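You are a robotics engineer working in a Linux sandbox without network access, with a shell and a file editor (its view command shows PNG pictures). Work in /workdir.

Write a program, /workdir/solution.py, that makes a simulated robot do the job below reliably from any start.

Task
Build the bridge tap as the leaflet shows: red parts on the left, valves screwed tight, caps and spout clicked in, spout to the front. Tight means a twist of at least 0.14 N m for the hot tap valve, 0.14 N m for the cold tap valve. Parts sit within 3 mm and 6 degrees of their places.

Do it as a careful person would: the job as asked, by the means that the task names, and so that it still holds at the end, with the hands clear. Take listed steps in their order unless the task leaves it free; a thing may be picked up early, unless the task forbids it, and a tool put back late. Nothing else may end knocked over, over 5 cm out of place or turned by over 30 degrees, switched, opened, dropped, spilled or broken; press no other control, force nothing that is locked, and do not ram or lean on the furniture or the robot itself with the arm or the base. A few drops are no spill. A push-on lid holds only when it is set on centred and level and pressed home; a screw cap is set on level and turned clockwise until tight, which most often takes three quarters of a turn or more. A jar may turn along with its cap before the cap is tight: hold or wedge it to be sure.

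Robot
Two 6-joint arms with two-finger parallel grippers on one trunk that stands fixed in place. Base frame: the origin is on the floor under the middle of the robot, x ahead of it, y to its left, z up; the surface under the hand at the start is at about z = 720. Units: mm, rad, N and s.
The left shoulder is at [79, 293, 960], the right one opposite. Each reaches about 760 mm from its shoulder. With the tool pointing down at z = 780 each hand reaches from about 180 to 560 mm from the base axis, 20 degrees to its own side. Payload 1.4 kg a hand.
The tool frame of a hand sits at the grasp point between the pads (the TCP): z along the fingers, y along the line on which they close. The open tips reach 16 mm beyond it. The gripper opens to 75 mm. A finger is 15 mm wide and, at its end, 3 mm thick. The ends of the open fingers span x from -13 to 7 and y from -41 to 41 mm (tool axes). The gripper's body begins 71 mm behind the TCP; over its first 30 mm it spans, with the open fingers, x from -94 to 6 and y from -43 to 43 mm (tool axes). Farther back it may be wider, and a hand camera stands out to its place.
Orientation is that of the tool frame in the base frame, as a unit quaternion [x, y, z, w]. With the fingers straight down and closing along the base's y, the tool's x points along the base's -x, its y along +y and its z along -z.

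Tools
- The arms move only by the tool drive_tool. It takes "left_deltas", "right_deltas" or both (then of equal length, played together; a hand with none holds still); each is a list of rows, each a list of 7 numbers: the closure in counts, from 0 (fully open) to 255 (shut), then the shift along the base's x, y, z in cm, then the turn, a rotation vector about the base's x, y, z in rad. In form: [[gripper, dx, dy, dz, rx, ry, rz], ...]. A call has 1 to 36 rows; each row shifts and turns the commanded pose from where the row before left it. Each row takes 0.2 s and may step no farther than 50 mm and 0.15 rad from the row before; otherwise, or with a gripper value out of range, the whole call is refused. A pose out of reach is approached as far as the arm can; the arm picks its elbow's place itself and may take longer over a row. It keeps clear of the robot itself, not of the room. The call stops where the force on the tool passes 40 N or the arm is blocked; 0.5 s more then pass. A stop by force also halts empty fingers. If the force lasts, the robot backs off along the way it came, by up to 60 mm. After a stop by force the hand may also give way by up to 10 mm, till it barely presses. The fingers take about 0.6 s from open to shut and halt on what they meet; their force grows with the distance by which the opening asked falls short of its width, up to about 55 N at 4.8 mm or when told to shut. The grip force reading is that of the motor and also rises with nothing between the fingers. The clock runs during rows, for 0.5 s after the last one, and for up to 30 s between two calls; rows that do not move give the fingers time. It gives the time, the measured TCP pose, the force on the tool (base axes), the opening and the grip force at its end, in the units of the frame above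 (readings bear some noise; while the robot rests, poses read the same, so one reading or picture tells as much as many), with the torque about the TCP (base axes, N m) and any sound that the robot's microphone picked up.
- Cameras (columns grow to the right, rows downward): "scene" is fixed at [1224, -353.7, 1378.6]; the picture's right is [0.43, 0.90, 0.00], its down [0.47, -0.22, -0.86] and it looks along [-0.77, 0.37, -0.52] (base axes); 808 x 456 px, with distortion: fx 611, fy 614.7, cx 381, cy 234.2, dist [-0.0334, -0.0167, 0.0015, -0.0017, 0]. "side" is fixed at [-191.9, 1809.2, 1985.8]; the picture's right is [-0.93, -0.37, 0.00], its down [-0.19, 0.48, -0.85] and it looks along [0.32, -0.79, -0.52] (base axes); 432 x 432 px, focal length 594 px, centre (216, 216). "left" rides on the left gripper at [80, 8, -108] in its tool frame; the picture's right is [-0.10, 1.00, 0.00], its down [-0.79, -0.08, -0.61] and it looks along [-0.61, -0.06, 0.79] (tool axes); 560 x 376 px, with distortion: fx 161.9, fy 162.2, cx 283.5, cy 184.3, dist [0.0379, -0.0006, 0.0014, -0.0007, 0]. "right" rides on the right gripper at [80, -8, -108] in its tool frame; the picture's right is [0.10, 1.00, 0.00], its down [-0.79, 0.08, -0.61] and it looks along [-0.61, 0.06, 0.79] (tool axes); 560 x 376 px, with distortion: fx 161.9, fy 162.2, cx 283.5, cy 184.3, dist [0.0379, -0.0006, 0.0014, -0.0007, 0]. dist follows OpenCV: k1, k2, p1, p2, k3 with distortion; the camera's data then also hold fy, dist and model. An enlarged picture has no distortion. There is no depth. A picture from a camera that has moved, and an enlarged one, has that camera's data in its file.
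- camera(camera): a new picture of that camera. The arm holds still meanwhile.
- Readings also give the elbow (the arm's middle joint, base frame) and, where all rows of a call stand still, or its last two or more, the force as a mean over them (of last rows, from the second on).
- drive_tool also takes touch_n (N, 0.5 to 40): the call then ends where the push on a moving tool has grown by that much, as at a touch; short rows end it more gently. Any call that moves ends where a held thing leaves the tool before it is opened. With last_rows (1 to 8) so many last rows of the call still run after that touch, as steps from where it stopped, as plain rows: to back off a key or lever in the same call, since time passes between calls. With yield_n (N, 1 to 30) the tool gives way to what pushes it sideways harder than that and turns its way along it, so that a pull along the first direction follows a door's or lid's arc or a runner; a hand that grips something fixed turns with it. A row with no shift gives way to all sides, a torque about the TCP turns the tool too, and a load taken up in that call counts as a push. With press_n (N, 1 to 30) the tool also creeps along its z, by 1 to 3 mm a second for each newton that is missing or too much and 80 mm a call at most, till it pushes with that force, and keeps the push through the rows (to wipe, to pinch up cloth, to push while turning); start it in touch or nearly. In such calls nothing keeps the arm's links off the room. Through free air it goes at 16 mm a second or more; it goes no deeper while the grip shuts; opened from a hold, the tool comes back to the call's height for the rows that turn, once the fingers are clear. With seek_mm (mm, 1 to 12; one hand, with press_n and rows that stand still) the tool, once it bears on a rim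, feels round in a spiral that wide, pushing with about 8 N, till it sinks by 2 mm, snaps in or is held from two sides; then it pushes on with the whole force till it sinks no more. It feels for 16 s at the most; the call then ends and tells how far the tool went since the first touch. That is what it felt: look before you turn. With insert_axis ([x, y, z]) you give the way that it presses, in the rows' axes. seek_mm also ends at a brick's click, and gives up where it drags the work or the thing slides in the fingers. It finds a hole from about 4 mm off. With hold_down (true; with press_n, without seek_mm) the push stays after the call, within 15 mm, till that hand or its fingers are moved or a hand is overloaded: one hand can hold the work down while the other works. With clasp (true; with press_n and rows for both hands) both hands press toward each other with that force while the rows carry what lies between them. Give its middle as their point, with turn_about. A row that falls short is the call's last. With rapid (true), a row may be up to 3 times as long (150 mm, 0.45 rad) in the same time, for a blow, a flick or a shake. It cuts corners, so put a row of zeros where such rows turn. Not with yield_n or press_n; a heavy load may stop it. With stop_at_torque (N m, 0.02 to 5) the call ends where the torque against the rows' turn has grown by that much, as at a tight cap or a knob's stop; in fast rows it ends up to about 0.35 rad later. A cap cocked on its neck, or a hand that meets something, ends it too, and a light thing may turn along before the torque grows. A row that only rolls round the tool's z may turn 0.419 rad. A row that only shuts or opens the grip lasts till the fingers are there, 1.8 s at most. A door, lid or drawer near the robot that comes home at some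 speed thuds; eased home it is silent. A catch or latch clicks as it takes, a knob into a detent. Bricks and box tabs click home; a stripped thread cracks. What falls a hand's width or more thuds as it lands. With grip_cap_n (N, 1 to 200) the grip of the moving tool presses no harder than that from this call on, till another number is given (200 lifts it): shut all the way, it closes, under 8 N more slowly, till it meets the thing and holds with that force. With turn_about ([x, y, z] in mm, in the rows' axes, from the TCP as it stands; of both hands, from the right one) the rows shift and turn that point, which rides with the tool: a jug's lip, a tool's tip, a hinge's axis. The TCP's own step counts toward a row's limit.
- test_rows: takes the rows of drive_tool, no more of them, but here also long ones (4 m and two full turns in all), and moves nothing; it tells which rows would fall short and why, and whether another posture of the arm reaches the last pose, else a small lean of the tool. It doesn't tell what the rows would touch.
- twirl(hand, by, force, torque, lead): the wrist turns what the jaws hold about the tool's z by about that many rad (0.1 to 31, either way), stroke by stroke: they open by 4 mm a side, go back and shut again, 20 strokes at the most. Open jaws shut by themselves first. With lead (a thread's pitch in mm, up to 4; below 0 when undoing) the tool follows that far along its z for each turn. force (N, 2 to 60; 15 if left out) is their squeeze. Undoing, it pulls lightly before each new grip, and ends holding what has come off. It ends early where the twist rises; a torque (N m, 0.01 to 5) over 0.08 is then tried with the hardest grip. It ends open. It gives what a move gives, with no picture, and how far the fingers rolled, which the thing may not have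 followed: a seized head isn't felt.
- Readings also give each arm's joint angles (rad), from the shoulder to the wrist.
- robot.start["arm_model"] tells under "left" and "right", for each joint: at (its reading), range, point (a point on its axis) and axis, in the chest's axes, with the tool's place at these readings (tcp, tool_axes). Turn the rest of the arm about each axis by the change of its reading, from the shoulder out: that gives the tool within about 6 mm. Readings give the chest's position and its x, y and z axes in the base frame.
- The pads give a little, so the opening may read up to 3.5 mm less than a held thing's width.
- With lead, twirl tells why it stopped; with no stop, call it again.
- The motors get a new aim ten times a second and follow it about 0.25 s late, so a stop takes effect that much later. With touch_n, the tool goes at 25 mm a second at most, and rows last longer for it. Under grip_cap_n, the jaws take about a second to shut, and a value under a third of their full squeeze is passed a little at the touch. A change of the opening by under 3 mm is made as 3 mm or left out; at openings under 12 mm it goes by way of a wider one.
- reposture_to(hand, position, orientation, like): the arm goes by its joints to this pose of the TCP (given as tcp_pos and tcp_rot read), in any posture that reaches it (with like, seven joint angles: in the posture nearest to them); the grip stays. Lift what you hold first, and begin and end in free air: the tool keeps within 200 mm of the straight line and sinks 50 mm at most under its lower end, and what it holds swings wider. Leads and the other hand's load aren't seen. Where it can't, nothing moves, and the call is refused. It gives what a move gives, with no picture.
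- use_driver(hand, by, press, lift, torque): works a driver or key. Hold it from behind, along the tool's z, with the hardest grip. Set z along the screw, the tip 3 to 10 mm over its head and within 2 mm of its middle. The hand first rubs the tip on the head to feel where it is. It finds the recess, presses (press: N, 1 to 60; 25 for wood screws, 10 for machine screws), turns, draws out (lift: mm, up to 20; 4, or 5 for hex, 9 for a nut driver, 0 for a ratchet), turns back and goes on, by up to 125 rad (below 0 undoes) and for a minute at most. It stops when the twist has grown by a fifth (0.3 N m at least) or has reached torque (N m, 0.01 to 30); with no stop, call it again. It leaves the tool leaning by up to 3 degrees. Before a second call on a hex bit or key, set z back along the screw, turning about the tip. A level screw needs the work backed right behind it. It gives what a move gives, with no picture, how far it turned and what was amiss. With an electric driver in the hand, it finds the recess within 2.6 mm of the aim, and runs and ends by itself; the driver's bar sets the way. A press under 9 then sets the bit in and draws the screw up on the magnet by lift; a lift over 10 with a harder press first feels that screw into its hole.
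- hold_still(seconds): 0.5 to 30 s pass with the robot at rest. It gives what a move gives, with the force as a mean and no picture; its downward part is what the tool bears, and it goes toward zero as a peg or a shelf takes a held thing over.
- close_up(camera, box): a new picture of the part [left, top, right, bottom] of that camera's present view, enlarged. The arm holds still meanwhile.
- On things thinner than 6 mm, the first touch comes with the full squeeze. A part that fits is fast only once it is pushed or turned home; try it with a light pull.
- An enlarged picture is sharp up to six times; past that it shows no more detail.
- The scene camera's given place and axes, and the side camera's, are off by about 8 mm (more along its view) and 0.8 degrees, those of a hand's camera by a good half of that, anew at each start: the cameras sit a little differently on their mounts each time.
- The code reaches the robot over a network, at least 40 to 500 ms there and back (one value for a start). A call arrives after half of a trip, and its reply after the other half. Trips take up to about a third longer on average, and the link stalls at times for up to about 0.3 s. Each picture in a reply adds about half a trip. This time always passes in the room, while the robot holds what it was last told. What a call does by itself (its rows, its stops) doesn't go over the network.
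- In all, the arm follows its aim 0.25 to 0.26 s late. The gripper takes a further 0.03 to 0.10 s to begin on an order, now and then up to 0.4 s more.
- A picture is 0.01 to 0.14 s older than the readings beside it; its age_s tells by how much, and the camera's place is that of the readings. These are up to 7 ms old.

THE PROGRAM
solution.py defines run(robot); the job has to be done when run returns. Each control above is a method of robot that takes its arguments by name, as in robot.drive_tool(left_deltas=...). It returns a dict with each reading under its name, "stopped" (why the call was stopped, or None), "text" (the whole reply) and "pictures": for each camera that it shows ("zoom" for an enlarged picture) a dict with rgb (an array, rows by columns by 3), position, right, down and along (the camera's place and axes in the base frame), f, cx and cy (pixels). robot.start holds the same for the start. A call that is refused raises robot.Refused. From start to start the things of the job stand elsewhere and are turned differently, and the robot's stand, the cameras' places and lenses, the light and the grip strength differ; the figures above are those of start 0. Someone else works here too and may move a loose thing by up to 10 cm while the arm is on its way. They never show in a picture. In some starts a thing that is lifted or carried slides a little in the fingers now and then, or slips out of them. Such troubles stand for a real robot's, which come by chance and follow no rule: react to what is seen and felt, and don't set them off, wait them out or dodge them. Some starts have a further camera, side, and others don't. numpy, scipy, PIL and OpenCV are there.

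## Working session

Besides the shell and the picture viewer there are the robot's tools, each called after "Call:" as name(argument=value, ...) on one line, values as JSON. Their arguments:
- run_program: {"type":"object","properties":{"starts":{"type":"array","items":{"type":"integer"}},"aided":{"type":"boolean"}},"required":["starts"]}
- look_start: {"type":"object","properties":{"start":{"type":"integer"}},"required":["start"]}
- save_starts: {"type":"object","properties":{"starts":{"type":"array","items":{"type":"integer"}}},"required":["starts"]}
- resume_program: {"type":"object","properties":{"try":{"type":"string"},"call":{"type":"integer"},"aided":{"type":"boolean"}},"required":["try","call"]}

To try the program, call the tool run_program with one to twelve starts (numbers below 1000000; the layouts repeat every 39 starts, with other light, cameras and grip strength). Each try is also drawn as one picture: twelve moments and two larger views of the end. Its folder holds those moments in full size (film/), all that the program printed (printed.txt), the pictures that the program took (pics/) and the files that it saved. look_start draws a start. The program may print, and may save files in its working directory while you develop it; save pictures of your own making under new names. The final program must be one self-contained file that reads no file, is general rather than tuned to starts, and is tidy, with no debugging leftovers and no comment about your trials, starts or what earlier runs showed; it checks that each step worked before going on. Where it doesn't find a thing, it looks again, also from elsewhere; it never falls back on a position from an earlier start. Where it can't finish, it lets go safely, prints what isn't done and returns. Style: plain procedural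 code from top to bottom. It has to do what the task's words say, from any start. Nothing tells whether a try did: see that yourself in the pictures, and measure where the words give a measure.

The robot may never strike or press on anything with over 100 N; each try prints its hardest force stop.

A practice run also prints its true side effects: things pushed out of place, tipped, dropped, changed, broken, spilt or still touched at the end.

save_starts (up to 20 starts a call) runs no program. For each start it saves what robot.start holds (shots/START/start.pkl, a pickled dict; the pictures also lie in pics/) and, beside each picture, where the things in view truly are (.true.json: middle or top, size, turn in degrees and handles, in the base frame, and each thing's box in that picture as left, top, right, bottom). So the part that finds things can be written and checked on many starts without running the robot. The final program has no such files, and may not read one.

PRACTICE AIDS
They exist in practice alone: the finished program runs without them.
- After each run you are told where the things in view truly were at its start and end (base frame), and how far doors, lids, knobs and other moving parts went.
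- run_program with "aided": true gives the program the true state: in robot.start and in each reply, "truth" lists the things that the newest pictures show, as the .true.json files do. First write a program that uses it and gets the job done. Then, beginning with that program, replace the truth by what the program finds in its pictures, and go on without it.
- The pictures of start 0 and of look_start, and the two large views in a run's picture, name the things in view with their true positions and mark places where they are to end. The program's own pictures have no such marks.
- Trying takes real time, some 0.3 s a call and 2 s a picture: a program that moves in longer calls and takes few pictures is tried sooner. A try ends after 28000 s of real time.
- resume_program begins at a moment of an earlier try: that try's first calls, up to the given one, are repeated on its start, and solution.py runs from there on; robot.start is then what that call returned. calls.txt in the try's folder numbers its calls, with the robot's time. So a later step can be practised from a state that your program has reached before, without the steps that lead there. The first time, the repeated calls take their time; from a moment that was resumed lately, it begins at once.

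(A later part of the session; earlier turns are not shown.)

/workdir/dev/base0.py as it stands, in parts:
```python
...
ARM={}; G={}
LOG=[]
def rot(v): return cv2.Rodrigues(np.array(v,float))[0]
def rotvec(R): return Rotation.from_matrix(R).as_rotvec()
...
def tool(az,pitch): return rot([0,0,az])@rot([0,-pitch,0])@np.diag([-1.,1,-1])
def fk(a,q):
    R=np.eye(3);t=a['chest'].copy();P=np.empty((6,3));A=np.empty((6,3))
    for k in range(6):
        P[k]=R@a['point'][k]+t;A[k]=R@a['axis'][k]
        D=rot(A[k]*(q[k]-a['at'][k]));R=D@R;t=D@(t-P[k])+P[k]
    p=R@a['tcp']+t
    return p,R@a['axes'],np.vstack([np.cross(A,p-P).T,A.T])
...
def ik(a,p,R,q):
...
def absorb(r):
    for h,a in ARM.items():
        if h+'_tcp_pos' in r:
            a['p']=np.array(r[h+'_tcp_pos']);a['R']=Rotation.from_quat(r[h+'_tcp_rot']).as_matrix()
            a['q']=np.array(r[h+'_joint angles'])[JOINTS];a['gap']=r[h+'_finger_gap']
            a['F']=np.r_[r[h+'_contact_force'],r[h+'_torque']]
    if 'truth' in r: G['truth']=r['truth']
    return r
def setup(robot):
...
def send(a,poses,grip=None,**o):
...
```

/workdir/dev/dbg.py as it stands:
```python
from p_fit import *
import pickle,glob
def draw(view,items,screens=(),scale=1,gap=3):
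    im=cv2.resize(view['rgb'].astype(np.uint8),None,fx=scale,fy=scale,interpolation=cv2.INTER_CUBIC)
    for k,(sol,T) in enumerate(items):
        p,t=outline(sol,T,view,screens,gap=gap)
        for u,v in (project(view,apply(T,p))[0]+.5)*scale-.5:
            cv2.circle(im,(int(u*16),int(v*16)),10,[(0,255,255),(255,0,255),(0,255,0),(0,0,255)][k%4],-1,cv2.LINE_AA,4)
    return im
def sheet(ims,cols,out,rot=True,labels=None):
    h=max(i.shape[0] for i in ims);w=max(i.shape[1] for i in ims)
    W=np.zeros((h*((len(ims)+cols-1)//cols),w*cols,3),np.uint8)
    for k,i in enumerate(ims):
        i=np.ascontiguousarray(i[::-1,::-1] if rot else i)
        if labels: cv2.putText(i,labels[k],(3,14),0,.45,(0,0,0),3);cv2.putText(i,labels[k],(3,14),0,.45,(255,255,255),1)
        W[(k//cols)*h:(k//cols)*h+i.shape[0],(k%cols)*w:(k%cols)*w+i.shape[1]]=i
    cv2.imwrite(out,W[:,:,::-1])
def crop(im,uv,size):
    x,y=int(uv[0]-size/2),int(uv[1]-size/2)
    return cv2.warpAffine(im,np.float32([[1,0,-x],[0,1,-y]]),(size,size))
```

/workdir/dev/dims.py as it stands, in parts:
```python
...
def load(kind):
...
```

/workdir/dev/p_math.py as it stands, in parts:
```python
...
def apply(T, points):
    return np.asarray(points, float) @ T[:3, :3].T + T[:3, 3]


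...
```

View /workdir/pics/b.png

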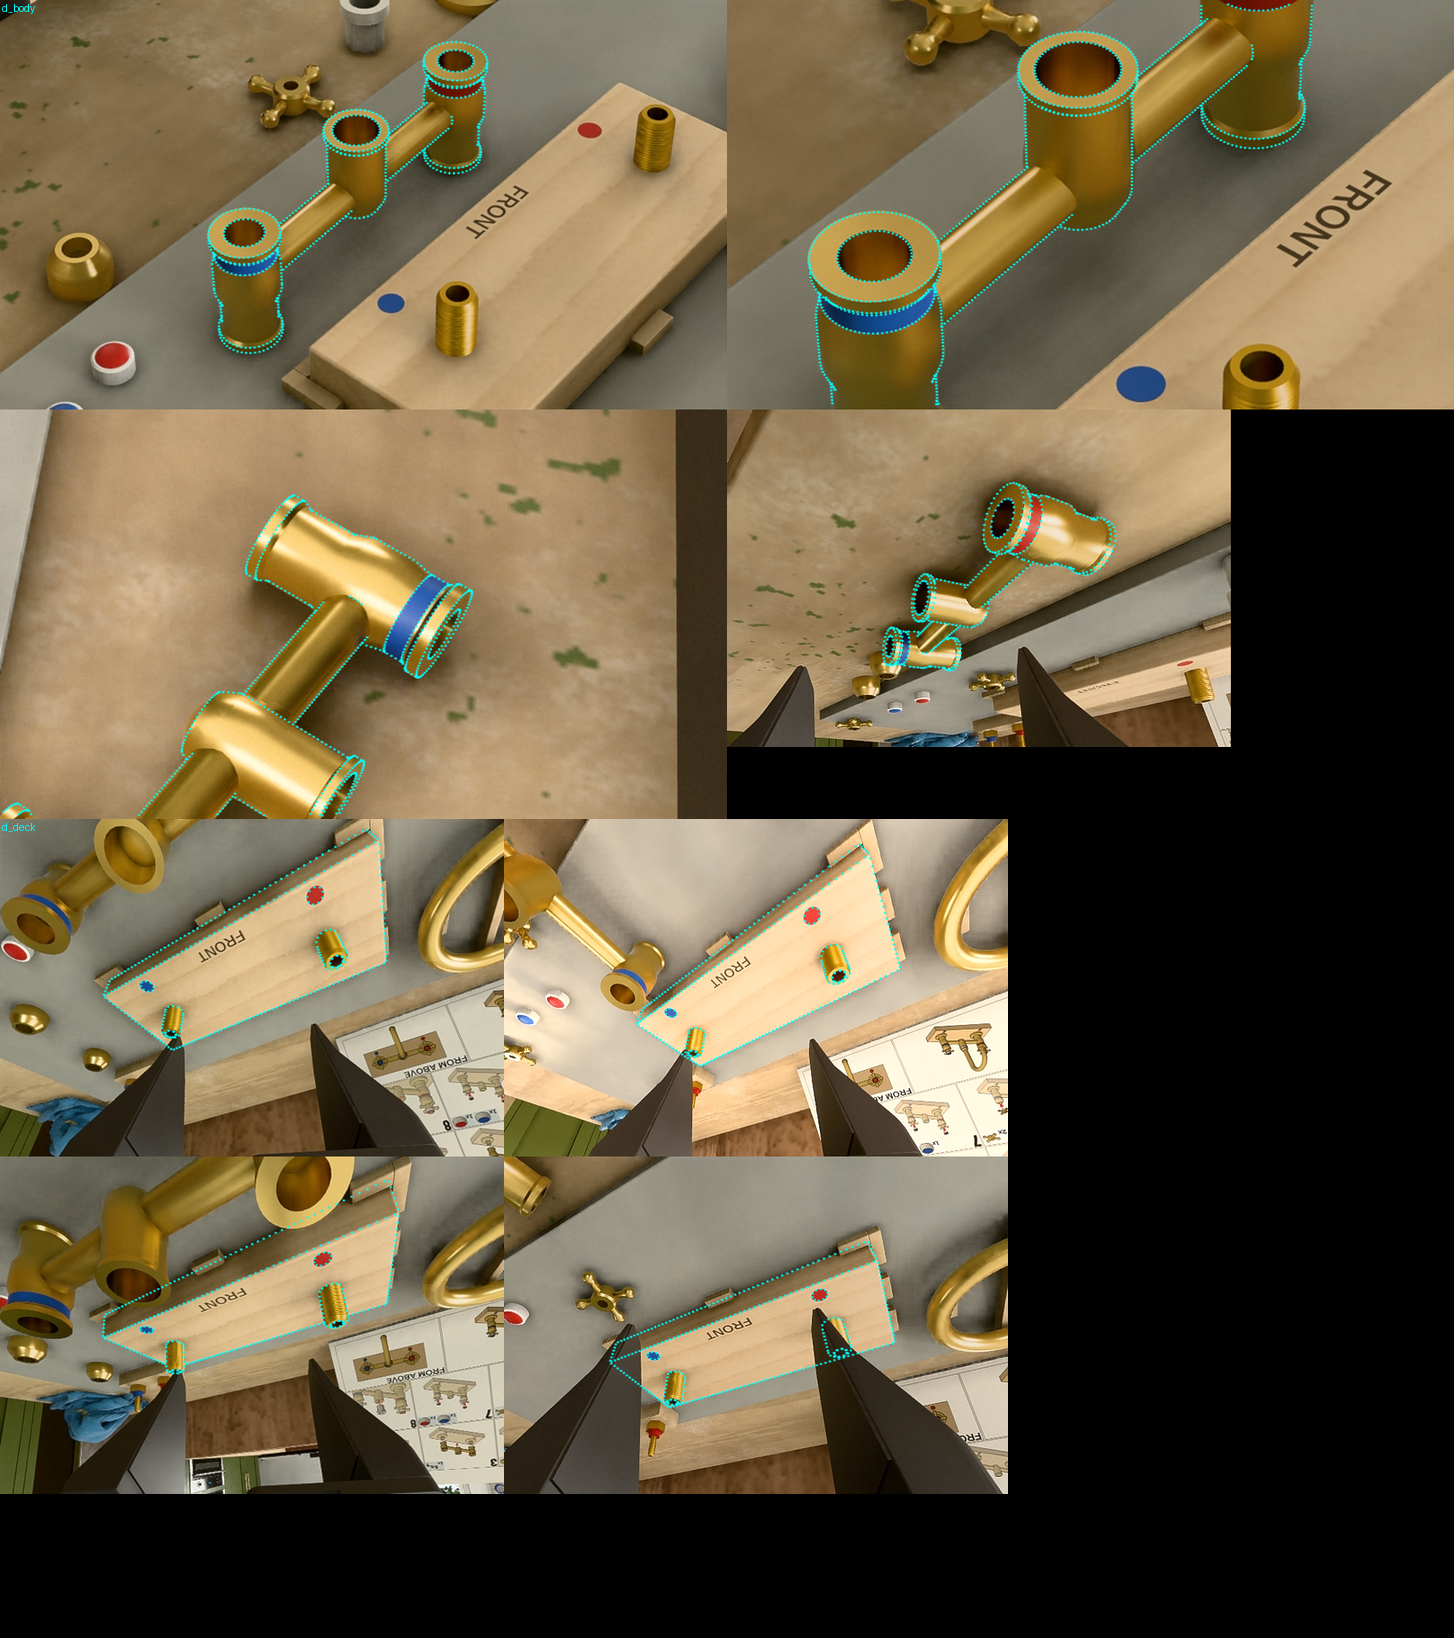

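```bash
cd /workdir/dev
cat > t2.py <<'E'
from dbg import *
import base0 as b
np.set_printoptions(precision=1,suppress=True,linewidth=150)
for kind in('body','deck','spout'):
  for f,T,T0 in pickle.load(open(f'fits_{kind}.pkl','rb')):
    z,truth,arms=pickle.load(open(f,'rb'))
    h=min(arms,key=lambda h:np.linalg.norm(arms[h][0]-z['position']))
    p,R,q=arms[h]
    if np.linalg.norm(p-z['position'])>200: continue
    E=T0@inv(T)
    print(f[12:],h,'q',q*57.3,'dTCP',apply(E,p)-p,'rot(tool)',np.degrees(R.T@rotvec(E[:3,:3])))
class Rb: start=pickle.load(open('../shots/0/start.pkl','rb'))
b.setup(Rb)
np.set_printoptions(precision=2)
for s in (8,14,26):
  L=pickle.load(open(f'../runs/008_start{s}/log.pkl','rb'))
  D=[];Tq=[]
  for l in L:
    a=b.ARM[l['h']];qc,e=b.ik(a,l['cp'],l['cR'],l['q']);q,_=b.ik(a,l['p'],l['R'],l['q'])
    J=b.fk(a,q)[2].copy();J[:3]/=1000
    if e<.5: D.append(q-qc);Tq.append(J.T@l['F'])
  D=np.array(D);Tq=np.array(Tq)
  print(s,'kp',(D*Tq).sum(0)/(D*D).sum(0),'corr',np.array([np.corrcoef(D[:,i],Tq[:,i])[0,1] for i in range(6)]))
  print('   dq pct',*[np.percentile(D[:,i]*1000,[5,25,75,95]).round(0) for i in range(6)])
E
python3 t2.py
```

```text
start14/z_02_bridge_body_0.pkl left q [27.5 51.  41.4 84.3 90.4  1.4] dTCP [6.3 3.8 2.2] rot(tool) [-2.4 -0.2  2. ]
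start14/z_02_bridge_body_1.pkl left q [ 27.3  -9.1 141.1  12.6  90.1   0.7] dTCP [4.4 5.3 1.1] rot(tool) [-2.3  0.4  1.9]
start26/z_02_bridge_body_0.pkl left q [47.  44.  58.6 74.7 89.7  6.5] dTCP [  9.1  13.1 -14.1] rot(tool) [ 0.4  3.4 -1.3]
start26/z_02_bridge_body_1.pkl left q [ 52.8 -10.4 147.5   8.2  96.4   7.7] dTCP [ 12.6  10.2 -18.7] rot(tool) [-0.1  3.7 -0.1]
start14/z_13_oak_tap_deck_0.pkl left q [20.4 40.8 65.3 56.7 89.5  0.8] dTCP [6.3 4.6 1.7] rot(tool) [-1.9  0.7  1.9]
start14/z_13_oak_tap_deck_1.pkl left q [ 20.4  17.7 115.2  12.7  89.3   0.6] dTCP [5.6 5.4 0.7] rot(tool) [-1.9  0.8  1.7]
start26/z_13_oak_tap_deck_1.pkl left q [28.  63.8 22.9 78.9 90.4  5. ] dTCP [  2.7  13.4 -19.4] rot(tool) [ 0.6  3.9 -0.8]
start8/z_13_oak_tap_deck_0.pkl left q [30.  54.8 40.1 65.4 89.4  1.1] dTCP [-4.7 13.7 -0.4] rot(tool) [1.7 2.4 0.8]
start14/z_12_swan_neck_spout_0.pkl left q [-8.5 48.2 54.6 58.6 89.8  0. ] dTCP [ 0.8 -2.4  5.7] rot(tool) [-2.3  1.4  2. ]
start14/z_12_swan_neck_spout_1.pkl left q [ -8.7  23.6 109.4  12.5  89.4  -0.1] dTCP [-3.5 -1.5  2.5] rot(tool) [-2.1  0.9  1.6]
start26/z_12_swan_neck_spout_1.pkl left q [ 2.  28.1 99.4 19.3 91.   1.1] dTCP [14.6  4.4 -8.7] rot(tool) [ 0.6  3.8 -0.9]
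start8/z_12_swan_neck_spout_0.pkl left q [ 0.9 45.  60.5 57.5 89.7  0.1] dTCP [-11.2   5.5   5.4] rot(tool) [1.5 2.8 0.6]
start8/z_12_swan_neck_spout_1.pkl left q [  0.9  22.1 112.   11.6  89.7   0. ] dTCP [-13.3   5.1  -2.9] rot(tool) [1.1 2.4 0.7]
8 kp [-0.63 -1.93  3.45 -8.16  7.37  1.11] corr [ 0.07  0.01  0.1  -0.7  -0.19  0.13]
   dq pct [-58.  -9.   2.   7.] [-134.  -60.   18.   27.] [-21.  -9.  64. 176.] [-54. -39.  63. 113.] [-12.  -9.  -4.   1.] [-18.  -3.  15.  21.]
14 kp [-0.68 -0.97  0.99 -3.93  2.78 -0.29] corr [-0.14 -0.03  0.07 -0.47 -0.06 -0.19]
   dq pct [-179.  -34.    1.   13.] [-301. -158.   18.   29.] [-23.  -9. 128. 358.] [-84. -38.  60.  99.] [-15. -10.  -3.   5.] [-87.  -6.  16.  51.]
26 kp [-0.44 -0.21 -0.21 -0.33  0.44 -0.14] corr [-0.16  0.   -0.04 -0.21  0.14 -0.27]
   dq pct [ -7.   3.  62. 255.] [-598. -251.   18.  306.] [-166.   22.  297.  837.] [-940.  -44.   97.  352.] [-16.  -7.  13.  53.] [-66.   3.  47.  96.]
```

```bash
cd /workdir; cat > solution.py <<'E'
import sys; sys.path.insert(0,'/workdir/dev')
from base0 import *
def run(robot):
    setup(robot)
    a=ARM['right'];rng=np.random.default_rng(0)
    f=open('log.txt','w')
    def rep(tag,r):
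        q,_=ik(a,a['p'],a['R'],a['q']);qc,e=ik(a,a['cp'],a['cR'],q)
        J=fk(a,q)[2].copy();J[:3]/=1000
        LOG[-1]['tag']=tag
        extra=[l for l in r['text'].split('\n') if not l.startswith(('left','right_','chest','time','right joints'))]
        print(tag,r['time_s'],'p',a['p'],'dq',((qc-q)*1000).round(0),'tau',(J.T@a['F']).round(2),'F',a['F'][:3],r['stopped'],extra,file=f)
    def line(p,R,n): 
        w=rotvec(R@a['cR'].T);return [(a['cp']+(p-a['cp'])*k/n,rot(w*k/n)@a['cR']) for k in range(1,n+1)]
    def hold(n=3): return [(a['cp'],a['cR'])]*n
    send(a,line(np.array([600,-330,900.]),tool(0,.75),20),grip=255)
    q0,_=ik(a,a['cp'],a['cR'],a['q'])
    for k in range(24):
        q=q0+rng.normal(size=6)*[.04,.06,.06,.08,.05,.05]
        p,R,_=fk(a,q)
        send(a,line(p,R,4))
        rep('rnd',send(a,hold(4)))
    send(a,line(np.array([640,-300,800.]),tool(0,.75),10))
    rep('hold',send(a,hold()))
    rep('touch',send(a,line(np.array([640,-300,720.]),tool(0,.75),16),touch_n=4))
    rep('hold',send(a,hold()))
    for k in range(4):
        rep('down',send(a,line(a['cp']-[0,0,15],a['cR'],3)+[(a['cp']-[0,0,15],a['cR'])]*3))
    rep('up',send(a,line(a['cp']+[0,0,60],a['cR'],6)))
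    rep('hold',send(a,hold()))
    for n in (10,20,30):
        rep('press',send(a,hold(15),press_n=n,seek_mm=1,insert_axis=[0,0,-1]))
        rep('hold',send(a,hold()))
    rep('up',send(a,line(a['cp']+[0,0,100],a['cR'],6)))
    rep('hold',send(a,hold()))
    rep('far',send(a,line(a['cp']+[200,0,0],a['cR'],8)))
    rep('back',send(a,line(a['cp']-[200,0,0],a['cR'],8)))
    rep('hold',send(a,hold()))
    print(robot.test_rows(right_deltas=[[0,30,0,0,0,0,0]])['text'],file=f)
    pickle.dump(LOG,open('log.pkl','wb'))
E
```

```text
(no output)
```

Call:
run_program(starts=[7], aided=true)

```text
start 7: the program ran to its end; ended at 163 s after 71 calls; force stops 0; side effects: none; picture: runs/010_start7/film.png
truly, at the start (base frame, mm): deck flange middle [352.0, 14.0, 735.0], turned -122.0 degrees; deck flange middle [443.0, 301.0, 744.0], turned -54.0 degrees; bridge body middle [336.0, -106.0, 769.0], turned 150.0 degrees; valve shroud middle [597.0, -313.0, 750.0], turned -123.0 degrees; cross handle middle [519.0, -275.0, 746.0], turned 88.0 degrees; valve shroud middle [349.0, -214.0, 732.0], turned -73.0 degrees; cross handle middle [492.0, -458.0, 746.0], turned -164.0 degrees; spout bush middle [482.0, 158.0, 755.0], turned 119.0 degrees; hot tap valve middle [655.0, -285.0, 774.0], turned -90.0 degrees; hot index cap middle [420.0, -285.0, 744.0], turned -90.0 degrees; cold tap valve middle [655.0, -350.0, 774.0], turned -90.0 degrees; cold index cap middle [424.0, -359.0, 744.0], turned -149.0 degrees; swan neck spout middle [611.0, 187.0, 760.0], turned 111.0 degrees; oak tap deck middle [560.0, -90.0, 770.0], turned -90.0 degrees; tap kit board middle [540.0, -90.0, 740.0], turned -90.0 degrees
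truly, at the end (base frame, mm): deck flange middle [352.0, 14.0, 735.0], turned -123.0 degrees; deck flange middle [443.0, 301.0, 744.0], turned -54.0 degrees; bridge body middle [337.0, -106.0, 769.0], turned 150.0 degrees; valve shroud middle [598.0, -313.0, 750.0], turned -123.0 degrees; cross handle middle [520.0, -275.0, 746.0], turned 88.0 degrees; valve shroud middle [349.0, -214.0, 732.0], turned -73.0 degrees; cross handle middle [493.0, -458.0, 746.0], turned -164.0 degrees; spout bush middle [482.0, 158.0, 755.0], turned 119.0 degrees; hot tap valve middle [656.0, -285.0, 774.0], turned -90.0 degrees; hot index cap middle [421.0, -285.0, 744.0], turned -90.0 degrees; cold tap valve middle [656.0, -350.0, 774.0], turned -90.0 degrees; cold index cap middle [425.0, -359.0, 744.0], turned -149.0 degrees; swan neck spout middle [611.0, 187.0, 760.0], turned 111.0 degrees; oak tap deck middle [560.0, -90.0, 770.0], turned -90.0 degrees; tap kit board middle [540.0, -90.0, 740.0], turned -90.0 degrees; blue t-shirt middle [746.0, -597.0, 752.0], its own corners (two of the hem, then the upper outer ends) [[750.0, -676.0, 721.0], [742.0, -604.0, 721.0], [844.0, -548.0, 721.0], [669.0, -652.0, 721.0]], the middle of its top edge [768.0, -513.0, 725.0], 20% lying open
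```

```bash
cd /workdir; sed -n '1,5p;25,$p' runs/010_start7/log.txt | sed 's/  */ /g' | cut -c1-420; cd dev; cat > t3.py <<'E'
import base0 as b,pickle,numpy as np,sys
class Rb: start=pickle.load(open('../shots/0/start.pkl','rb'))
b.setup(Rb);np.set_printoptions(precision=2,suppress=True)
L=[l for l in pickle.load(open(sys.argv[1],'rb')) if l.get('tag')=='rnd']
D=[];Tq=[];Q=[]
for l in L:
    a=b.ARM[l['h']];q,_=b.ik(a,l['p'],l['R'],l['q']);qc,e=b.ik(a,l['cp'],l['cR'],q)
    J=b.fk(a,q)[2].copy();J[:3]/=1000
    D.append(qc-q);Tq.append(J.T@l['F']);Q.append(q)
D=np.array(D);Tq=np.array(Tq);dQ=np.diff(Q,axis=0)
for i in range(6):
    k=np.polyfit(D[:,i],Tq[:,i],1);print(i,'kp,c',k,'res',np.std(Tq[:,i]-np.polyval(k,D[:,i])).round(3),'pos',np.sort(D[1:,i][dQ[:,i]>.005]*1000).round(),'neg',np.sort(D[1:,i][dQ[:,i]<-.005]*1000).round())
E
python3 t3.py ../runs/010_start7/log.pkl
```

```text
rnd 7.7 p [ 591.4 -322.1 898.6] dq [ -4. 13. 8. 0. -16. 1.] tau [-0. -0.56 -0.57 -0.28 0.06 -0.03] F [0.7 0. 1. ] None []
rnd 10.8 p [ 622.7 -299.4 903.8] dq [ 1. 26. -22. -10. -17. -16.] tau [-0.89 0.06 1.18 0.94 0.26 -0.01] F [-4.9 -1.5 0.5] None []
rnd 14.0 p [ 621.7 -379.6 920.6] dq [ -2. -28. -30. 18. -5. -12.] tau [0.04 1.3 0.82 0.24 0.02 0.05] F [ 0.5 0.1 -2.5] None []
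rnd 17.1 p [ 583.7 -314. 878. ] dq [ -5. 28. 12. 15. -16. 5.] tau [ 0.23 -1.04 -0.6 -0.16 -0.06 -0.04] F [-0.6 0.4 2. ] None []
rnd 20.2 p [ 616.6 -307.9 899.9] dq [ 2. -26. -20. -19. -3. -3.] tau [ 0.16 0.62 0.05 -0.11 -0.01 0.01] F [ 1.8 0.3 -1.2] None []
hold 82.8 p [ 631.1 -303.5 804.7] dq [ 8. 35. -40. -7. 9. 11.] tau [ 0.08 0.3 1.81 1.3 -0.05 -0.03] F [-7. 0.1 1.5] None []
touch 85.1 p [ 635.2 -304.4 786.2] dq [ 10. 170. -30. -143. 10. 10.] tau [ 0.04 -0.85 -0.19 0.05 0.04 -0.04] F [-1.5 0.1 2. ] stopped in row 8 (right hand): the force on the tool changed by as much as was asked; the commanded pose now lies on the row's line, as far along as the tool got ["stopped in row 8 (right hand): the force on the tool changed by as much as was asked; the commanded pose now lies on the row's lin
hold 86.4 p [ 635.1 -304.4 786.3] dq [ 10. 171. -31. -143. 10. 10.] tau [-0.42 -0.76 -0.34 -0.1 0.11 -0.02] F [-0.7 -0.7 1.5] None []
down 88.3 p [ 634.8 -304.8 784.8] dq [ 11. 208. -41. -171. 10. 11.] tau [ 0.25 -1.76 -0.43 0.15 -0.09 0.06] F [-2.7 0.5 4.3] None []
down 90.2 p [ 635. -304.2 783.6] dq [ 9. 246. -54. -196. 10. 10.] tau [-0.31 -4. -0.57 0.57 0.06 -0.01] F [-8.1 -0.5 10.2] None []
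down 92.1 p [ 634.9 -304.9 782. ] dq [ 11. 285. -73. -216. 11. 11.] tau [ 0.05 -6.8 -0.72 1.05 -0.04 0.01] F [-15. 0.2 17.5] None []
down 94.0 p [ 635. -304.2 780.8] dq [ 9. 326. -95. -236. 10. 10.] tau [-0.24 -9.31 -1.4 1.13 0.03 -0.01] F [-18.7 -0.3 23.4] None []
up 95.9 p [ 635.1 -303.9 786.3] dq [ 9. 171. -31. -143. 9. 9.] tau [ 0.09 -1.94 -0.69 -0.09 -0.03 0.03] F [-2.3 0.2 4.2] None []
hold 97.3 p [ 635.1 -303.9 786.4] dq [ 9. 171. -31. -143. 9. 9.] tau [-0.05 -0.83 0.04 0.19 -0. -0.01] F [-2.5 -0.1 2.2] None []
press 116.0 p [ 635.1 -305.3 784.3] dq [ 12. 170. -45. -120. 11. 10.] tau [ 0.08 -5.22 -2.57 -0.63 -0.02 0.02] F [-2.6 0.2 10.7] None ['the right tool went since the first touch: [0.0, 0.0, -0.1]']
hold 117.4 p [ 635.1 -305.4 784.3] dq [ 12. 171. -47. -116. 11. 10.] tau [-0.17 -4.68 -2.16 -0.46 0.05 0.03] F [-3. -0.2 9.8] None []
press 134.3 p [ 634.9 -305.6 784.2] dq [ 13. 176. -64. -93. 12. 6.] tau [-0.23 -4.47 -2.05 -0.44 0.03 -0.02] F [-2.9 -0.4 9.4] None ['the right tool went since the first touch: [0.0, 0.0, -0.1]']
hold 135.6 p [ 634.9 -305.6 784.2] dq [ 13. 177. -67. -90. 13. 8.] tau [ 0.29 -5.15 -2.49 -0.63 -0.07 0.04] F [-2.8 0.6 10.6] None []
press 152.5 p [ 634.3 -305.9 784. ] dq [ 13. 182. -83. -69. 12. 12.] tau [-0.36 -4.74 -1.75 -0.24 0.09 -0.03] F [-5. -0.6 10.5] None ['the right tool went since the first touch: [0.0, 0.0, -0.1]']
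hold 153.9 p [ 634.3 -305.9 784. ] dq [ 13. 182. -83. -69. 12. 12.] tau [ 0.03 -4.65 -1.74 -0.24 0.01 -0.02] F [-4.8 0.1 10.3] None []
up 155.8 p [ 621.2 -306. 833.9] dq [ 13. 79. -70. -35. 12. 13.] tau [ 0.33 1.89 1.31 0.47 -0.1 0.03] F [-0.4 0.6 -3.5] None []
hold 157.1 p [ 619. -306.1 833.2] dq [ 13. 80. -69. -48. 12. 13.] tau [0.01 1.38 0.72 0.12 0. 0.05] F [ 0.7 0.1 -2.9] None []
far 158.6 p [ 728.2 -306.4 875.8] dq [ 11. 107. 14. -55. 10. 11.] tau [-0.38 0.28 0.88 1.16 0.1 -0.04] F [-6.5 -0.5 0.3] None ['right hand out of reach, approached as far as the arm can: row 4 (row 4: the arm is stretched; short by 6.0 mm and 0.0 rad)']
back 160.9 p [ 513.4 -305.8 841.7] dq [ 16. 439. -627. 137. 13. 14.] tau [ 0.04 0.25 -0.91 -0.63 -0.01 0.03] F [ 4.1 0.1 -1.6] None []
hold 162.2 p [ 514. -305.8 841.8] dq [ 16. 442. -635. 154. 13. 14.] tau [-0.02 0.01 -1.38 -0.85 0.04 0.02] F [ 5.2 0. -1.2] None []
right hand would fall short: row 1 (row 1: the arm is stretched; short by 105.0 mm and 0.0 rad; no clear posture reaches the last pose from here)
0 kp,c [-23.33  -0.02] res 0.29 pos [-5.  1.  1.  2.  3.  3.  4.  4.  4.  4.  6.  7.] neg [-6. -5. -5. -4. -3. -3. -2. -2. -0.  1.]
1 kp,c [-7.24  0.07] res 0.587 pos [22. 26. 28. 28. 28. 29. 30. 32.] neg [-37. -33. -32. -29. -28. -28. -27.]
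2 kp,c [-63.12  -0.62] res 0.662 pos [-7.  2.  3.  5.  5.  6.  8. 12. 13.] neg [-40. -36. -35. -33. -30. -26. -22. -20. -17.   0.]
3 kp,c [-15.47   0.05] res 0.873 pos [15. 15. 17. 18. 19. 20. 24. 25. 25. 31. 32.] neg [-26. -24. -19. -18. -16. -13. -11. -11. -10.  -8.  -4.]
4 kp,c [-3.95  0.01] res 0.086 pos [10. 11. 13. 14. 15. 17. 17.] neg [-20. -18. -18. -17. -16. -14. -14.  -7.  -5.]
5 kp,c [-3.29 -0.01] res 0.036 pos [ 5.  5.  9. 10. 10. 10. 11. 13. 15.] neg [-15. -15. -14. -14. -12. -12. -11. -10.  -9.]
```

```bash
cd /workdir
cat > solution.py <<'E'
import sys; sys.path.insert(0,'/workdir/dev')
from base0 import *
def run(robot):
    setup(robot)
    a=ARM['right']
    f=open('log.txt','w')
    def rep(tag,r):
        q,_=ik(a,a['p'],a['R'],a['q']);qc,e=ik(a,a['cp'],a['cR'],q)
        J=fk(a,q)[2].copy();J[:3]/=1000
        LOG[-1].update(tag=tag,qq=q,qc=qc)
        extra=[l for l in r['text'].split('\n') if not l.startswith(('left','right_','chest','time','right joints'))]
        if tag!='ramp': print(tag,r['time_s'],'p',a['p'],'dq',((qc-q)*1000).round(0),'tau',(J.T@a['F']).round(2),'F',a['F'],extra,file=f)
        return q
    def line(p,R,n): 
        w=rotvec(R@a['cR'].T);return [(a['cp']+(p-a['cp'])*k/n,rot(w*k/n)@a['cR']) for k in range(1,n+1)]
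    def hold(n=3): return [(a['cp'],a['cR'])]*n
    dk=np.array([t['centre'] for t in robot.start['truth'] if 'oak' in t['name']][0])
    az=np.arctan2(dk[1]+300,dk[0]-60)
    send(a,line(np.array([dk[0],dk[1],900.]),tool(az,.75),20),grip=255)
    q,_=ik(a,a['cp'],a['cR'],a['q'])
    st=np.array([1.5,3,3,3,2,2])/1000
    for sg in [1]*30+[-1]*42:
        q=q+sg*st;p,R,_=fk(a,q)
        rep('ramp',send(a,[(p,R)]*2))
    send(a,line(np.array([dk[0],dk[1],810.]),tool(az,.75),10))
    for z in (790,780,770,760):
        q0=rep('down',send(a,line(np.array([dk[0],dk[1],z]),tool(az,.75),3)+[(np.array([dk[0],dk[1],z]),tool(az,.75))]*2))
    J=fk(a,q0)[2].copy();J[:3]/=1000
    qb,_=ik(a,a['cp'],a['cR'],q0)
    for kp4 in (40,10):
      for F in (5,10,15,20,25,30,0):
        p,R,_=fk(a,qb+J[:3].T@[0,0,-F]/np.array([80,80,80,kp4,10,10]))
        r=send(a,line(p,R,6 if F else 14)+[(p,R)]*3)
        rep('push %d %d'%(kp4,F),r)
        if r['stopped']: break
    r=absorb(robot.reposture_to(hand='right',position=[dk[0],dk[1],850],orientation=Rotation.from_matrix(tool(az,.75)).as_quat().tolist()))
    a['cp'],a['cR']=np.array([dk[0],dk[1],850.]),tool(az,.75);rep('repo',r)
    rep('hold',send(a,hold()))
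    pickle.dump(LOG,open('log.pkl','wb'))
E
```

```text
(no output)
```

Call:
run_program(starts=[7,3], aided=true)

```text
start 7: the program ran to its end; ended at 128 s after 91 calls; force stops 0; side effects: none; picture: runs/011_start7/film.png
truly, at the start (base frame, mm): deck flange middle [352.0, 14.0, 735.0], turned -122.0 degrees; deck flange middle [443.0, 301.0, 744.0], turned -54.0 degrees; bridge body middle [336.0, -106.0, 769.0], turned 150.0 degrees; valve shroud middle [597.0, -313.0, 750.0], turned -123.0 degrees; cross handle middle [519.0, -275.0, 746.0], turned 88.0 degrees; valve shroud middle [349.0, -214.0, 732.0], turned -73.0 degrees; cross handle middle [492.0, -458.0, 746.0], turned -164.0 degrees; spout bush middle [482.0, 158.0, 755.0], turned 119.0 degrees; hot tap valve middle [655.0, -285.0, 774.0], turned -90.0 degrees; hot index cap middle [420.0, -285.0, 744.0], turned -90.0 degrees; cold tap valve middle [655.0, -350.0, 774.0], turned -90.0 degrees; cold index cap middle [424.0, -359.0, 744.0], turned -149.0 degrees; swan neck spout middle [611.0, 187.0, 760.0], turned 111.0 degrees; oak tap deck middle [560.0, -90.0, 770.0], turned -90.0 degrees; tap kit board middle [540.0, -90.0, 740.0], turned -90.0 degrees
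truly, at the end (base frame, mm): deck flange middle [352.0, 14.0, 735.0], turned -122.0 degrees; deck flange middle [443.0, 301.0, 744.0], turned -54.0 degrees; bridge body middle [321.0, -107.0, 769.0], turned 145.0 degrees; valve shroud middle [597.0, -313.0, 750.0], turned -123.0 degrees; cross handle middle [519.0, -275.0, 746.0], turned 88.0 degrees; valve shroud middle [349.0, -214.0, 732.0], turned -73.0 degrees; cross handle middle [492.0, -458.0, 746.0], turned -164.0 degrees; spout bush middle [482.0, 158.0, 755.0], turned 119.0 degrees; hot tap valve middle [655.0, -285.0, 774.0], turned -90.0 degrees; hot index cap middle [420.0, -285.0, 744.0], turned -90.0 degrees; cold tap valve middle [655.0, -350.0, 774.0], turned -90.0 degrees; cold index cap middle [424.0, -359.0, 744.0], turned -149.0 degrees; swan neck spout middle [611.0, 187.0, 760.0], turned 110.0 degrees; oak tap deck middle [560.0, -90.0, 770.0], turned -90.0 degrees; tap kit board middle [540.0, -90.0, 740.0], turned -90.0 degrees; bridge tap leaflet middle [836.0, 67.0, 853.0], turned -88.0 degrees

start 3: the program ran to its end; ended at 121 s after 91 calls; force stops 0; side effects: none; picture: runs/011_start3/film.png
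truly, at the start (base frame, mm): deck flange middle [341.0, 222.0, 726.0], turned -173.0 degrees; deck flange middle [437.0, 407.0, 744.0], turned -14.0 degrees; bridge body middle [452.0, -29.0, 777.0], turned -88.0 degrees; valve shroud middle [342.0, -139.0, 732.0], turned 80.0 degrees; cross handle middle [329.0, 51.0, 728.0], turned 11.0 degrees; valve shroud middle [574.0, -197.0, 750.0], turned 28.0 degrees; cross handle middle [395.0, -310.0, 746.0], turned 99.0 degrees; spout bush middle [322.0, 131.0, 737.0], turned 31.0 degrees; hot tap valve middle [655.0, -185.0, 774.0], turned -90.0 degrees; hot index cap middle [420.0, -185.0, 744.0], turned -90.0 degrees; cold tap valve middle [655.0, -250.0, 774.0], turned -90.0 degrees; cold index cap middle [431.0, -229.0, 744.0], turned -73.0 degrees; swan neck spout middle [611.0, 287.0, 760.0], turned 110.0 degrees; oak tap deck middle [560.0, 10.0, 770.0], turned -90.0 degrees; tap kit board middle [540.0, 10.0, 740.0], turned -90.0 degrees
truly, at the end (base frame, mm): deck flange middle [341.0, 222.0, 726.0], turned -173.0 degrees; deck flange middle [437.0, 407.0, 744.0], turned -14.0 degrees; bridge body middle [452.0, -29.0, 777.0], turned -88.0 degrees; valve shroud middle [342.0, -139.0, 732.0], turned 80.0 degrees; cross handle middle [329.0, 51.0, 728.0], turned 11.0 degrees; valve shroud middle [574.0, -197.0, 750.0], turned 28.0 degrees; cross handle middle [395.0, -310.0, 746.0], turned 99.0 degrees; spout bush middle [322.0, 131.0, 737.0], turned 31.0 degrees; hot tap valve middle [655.0, -185.0, 774.0], turned -90.0 degrees; hot index cap middle [420.0, -185.0, 744.0], turned -90.0 degrees; cold tap valve middle [655.0, -250.0, 774.0], turned -90.0 degrees; cold index cap middle [431.0, -229.0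, 744.0], turned -73.0 degrees; swan neck spout middle [611.0, 287.0, 760.0], turned 110.0 degrees; oak tap deck middle [560.0, 10.0, 770.0], turned -90.0 degrees; tap kit board middle [540.0, 10.0, 740.0], turned -90.0 degrees; bridge tap leaflet middle [855.0, 191.0, 853.0], turned -95.0 degrees
```

```bash
cd /workdir; sed 's/  */ /g' runs/011_start7/log.txt | cut -c1-330; python3 - <<'E'
import pickle,numpy as np
np.set_printoptions(linewidth=250)
for s in (7,3):
    L=[l for l in pickle.load(open(f'runs/011_start{s}/log.pkl','rb')) if l.get('tag')=='ramp']
    D=np.array([l['qc']-l['qq'] for l in L])*1000
    for j in range(6): print(s,j,' '.join('%d'%round(x) for x in np.r_[D[12:30,j]]),'|',' '.join('%d'%round(x) for x in D[46:,j]))
E
```

```text
down 90.7 p [566.2 -87.5 804.5] dq [ 0. 19. 21. -17. 4. 10.] tau [ 0.1 -1.05 -0.88 -0.38 -0.06 -0.05] F [ 0.8 0.4 1.8 -0.02 0.04 0.07] []
down 92.5 p [565.8 -87.5 796.1] dq [ -0. 25. 15. -17. 3. 10.] tau [-0.67 -1.07 -0.78 -0.3 0.18 -0.07] F [ 0.9 -1. 2. -0.01 0.06 0.03] []
down 94.2 p [566. -87.2 793.7] dq [ -0. 43. 19. -38. 3. 10.] tau [-0.49 -2.71 -1.01 0.36 0.04 -0.11] F [-0.8 -1.6 7.7 -0.38 1.07 0.15] []
down 95.9 p [566.3 -87.7 792.5] dq [ -0. 65. 18. -58. 1. 11.] tau [-0.55 -4.63 -1.63 0.58 0.06 -0.12] F [-2.2 -2.3 13. -0.62 1.65 0.15] []
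push 40 5 98.5 p [574.1 -84.2 790.6] dq [-1. 80. 33. 28. -1. 7.] tau [-0.25 -6.36 -3.04 -1. 0.08 -0.08] F [-3.6 -2.1 13.4 -0.08 0.12 0.05] []
push 40 10 101.0 p [574.8 -84.3 788.8] dq [ 0. 110. 45. 69. -2. 6.] tau [ 0.45 -8.85 -4.19 -1.42 -0.11 -0.03] F [-5.7 -1.6 18.7 -0.12 0.17 0.04] []
push 40 15 103.5 p [574.6 -83.8 786.7] dq [ -1. 139. 62. 97. -1. 5.] tau [ 0.29 -11.16 -4.49 -1.39 -0.12 0.05] F [-1.01e+01 -3.70e+00 2.45e+01 -1.00e-02 1.70e-01 1.00e-02] []
push 40 20 106.5 p [595.9 -75.7 794.1] dq [ -0. 142. 71. 289. -4. 7.] tau [ 0.09 -1.37 -0.92 -0.4 0.02 -0.02] F [ 0.2 0.3 2.5 -0.08 0.06 -0.03] ['stops so far: 1', 'stopped in row 9 (right hand): the arm was blocked (hand on something outside); the commanded pose is now the measured one']
push 10 5 109.0 p [639.6 -58.4 855.3] dq [ 1. 49. 161. 280. -2. 9.] tau [ 0.08 0.3 1.33 0.65 0. -0. ] F [-5.2 -2. 0.3 0.02 -0.1 -0.02] ['stops so far: 1']
push 10 10 111.5 p [616.8 -66.9 823.6] dq [ -0. 81. 134. 284. -4. 6.] tau [-0.27 0.32 -0.4 -0.29 0.08 -0.03] F [ 2.6 0.6 -1.3 0.02 -0.08 0. ] ['stops so far: 1']
push 10 15 114.0 p [588.4 -78.1 795.9] dq [ -1. 128. 82. 302. -3. 7.] tau [-0.13 -0.06 -1.17 -0.71 0.06 -0.04] F [ 4.4 1.6 -1.4 -0.01 -0.08 0. ] ['stops so far: 1']
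push 10 20 116.5 p [570.8 -85.5 794.6] dq [ -1. 205. 51. 327. -2. 7.] tau [ 0.31 -2.25 -3.01 -1.62 -0.1 0.01] F [ 5.5 2.9 2.1 0.04 -0.1 0.01] ['stops so far: 1']
push 10 25 119.1 p [556. -93.1 792.9] dq [ 1. 273. 25. 365. -1. 20.] tau [-0.42 -2.53 -3.51 -1.93 0.07 -0.15] F [ 7. 1.8 2.2 0.08 -0.18 0.14] ['stops so far: 1']
push 10 30 121.6 p [ 535. -101.1 790.9] dq [ -1. 348. 8. 359. -1. 21.] tau [ 0.31 -3.74 -4.22 -2.17 -0.07 -0.04] F [ 6. 3.1 5. 0. -0.14 0.03] ['stops so far: 1']
push 10 0 125.7 p [659.9 -47.4 884. ] dq [ -3. -0. 216. 242. -6. 14.] tau [-0.44 -0.24 1.1 0.59 0.13 -0.07] F [-5.6 -3.1 1.2 -0.05 0.02 0.01] ['stops so far: 1']
repo 126.7 p [573.6 -85. 847.9] dq [ -0. -32. 17. 62. -1. 12.] tau [-0.04 0.01 -0.73 -0.57 0.04 -0.04] F [ 2.8 1.1 -0.8 -0.01 -0.09 0. ] ['stops so far: 1']
hold 128.0 p [565.1 -89. 842.4] dq [ 1. -30. 18. 13. -1. 11.] tau [ 0.41 0.09 -0.98 -0.8 -0.1 -0. ] F [ 3.6 2.3 -1.3 0. -0.11 0.01] ['stops so far: 1']
7 0 4 3 5 7 4 4 5 5 7 0 1 3 2 3 3 4 1 2 | -13 -12 -13 -9 -9 -11 -10 -9 -10 -11 -8 -7 -9 -11 -11 -12 -10 -11 -11 -10 -11 -12 -9 -10 -11 -9
7 1 19 19 20 24 26 22 23 24 23 22 24 19 20 24 22 24 27 29 | -20 -23 -25 -28 -31 -31 -34 -36 -31 -33 -35 -33 -35 -36 -38 -38 -40 -42 -34 -37 -36 -38 -32 -33 -35 -34
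7 2 15 21 13 8 5 6 12 14 15 19 7 10 15 12 15 3 6 7 | -16 -18 -20 -23 -22 -27 -23 -22 -23 -20 -25 -22 -26 -23 -18 -16 -15 -12 -16 -15 -20 -18 -24 -28 -25 -27
7 3 13 10 15 18 21 15 15 19 19 17 20 13 8 17 9 13 15 20 | -19 -21 -16 -9 -8 -6 -8 -11 -11 -14 -14 -14 -11 -15 -16 -19 -19 -23 -16 -20 -16 -23 -11 -5 -9 -8
7 4 12 8 11 14 14 10 12 14 15 8 9 12 9 11 11 14 9 11 | -22 -19 -21 -15 -15 -18 -21 -17 -20 -21 -17 -16 -20 -20 -22 -24 -19 -20 -21 -22 -19 -21 -14 -15 -18 -19
7 5 8 4 7 8 8 7 8 9 11 5 9 3 6 8 8 8 9 11 | -20 -15 -17 -18 -15 -16 -18 -13 -16 -17 -12 -12 -15 -13 -15 -18 -12 -15 -15 -16 -17 -19 -15 -16 -17 -9
3 0 8 6 8 7 9 6 6 6 7 8 8 8 7 6 9 7 8 10 | -7 -6 -7 -5 -7 -7 -8 -10 -7 -8 -7 -9 -7 -7 -8 -7 -6 -6 -6 -6 -5 -5 -7 -7 -8 -10
3 1 36 36 34 34 34 36 34 37 31 34 29 33 34 34 33 36 35 30 | -18 -22 -23 -26 -29 -31 -34 -33 -35 -35 -38 -38 -40 -33 -37 -33 -31 -35 -37 -36 -32 -35 -37 -38 -28 -32
3 2 -10 -6 -1 3 0 -1 -5 -4 1 0 5 5 3 7 6 6 5 8 | -24 -22 -21 -21 -24 -19 -19 -20 -20 -22 -16 -16 -17 -17 -10 -12 -19 -19 -18 -21 -22 -23 -19 -17 -21 -22
3 3 18 15 14 15 17 17 20 25 22 21 14 19 24 21 19 23 14 12 | -15 -12 -9 -15 -12 -14 -17 -17 -15 -15 -19 -19 -22 -13 -19 -17 -14 -19 -21 -18 -11 -13 -18 -21 -2 -7
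3 4 11 10 14 11 14 12 8 9 10 12 13 14 17 11 14 13 15 17 | -10 -8 -13 -9 -13 -13 -15 -17 -7 -8 -12 -13 -14 -16 -17 -14 -11 -13 -13 -14 -6 -8 -11 -10 -12 -14
3 5 8 9 10 11 12 12 8 8 8 8 12 13 14 7 12 10 14 14 | -11 -12 -12 -14 -15 -16 -15 -16 -12 -11 -12 -11 -10 -12 -13 -16 -9 -11 -11 -15 -9 -12 -11 -14 -15 -17
```

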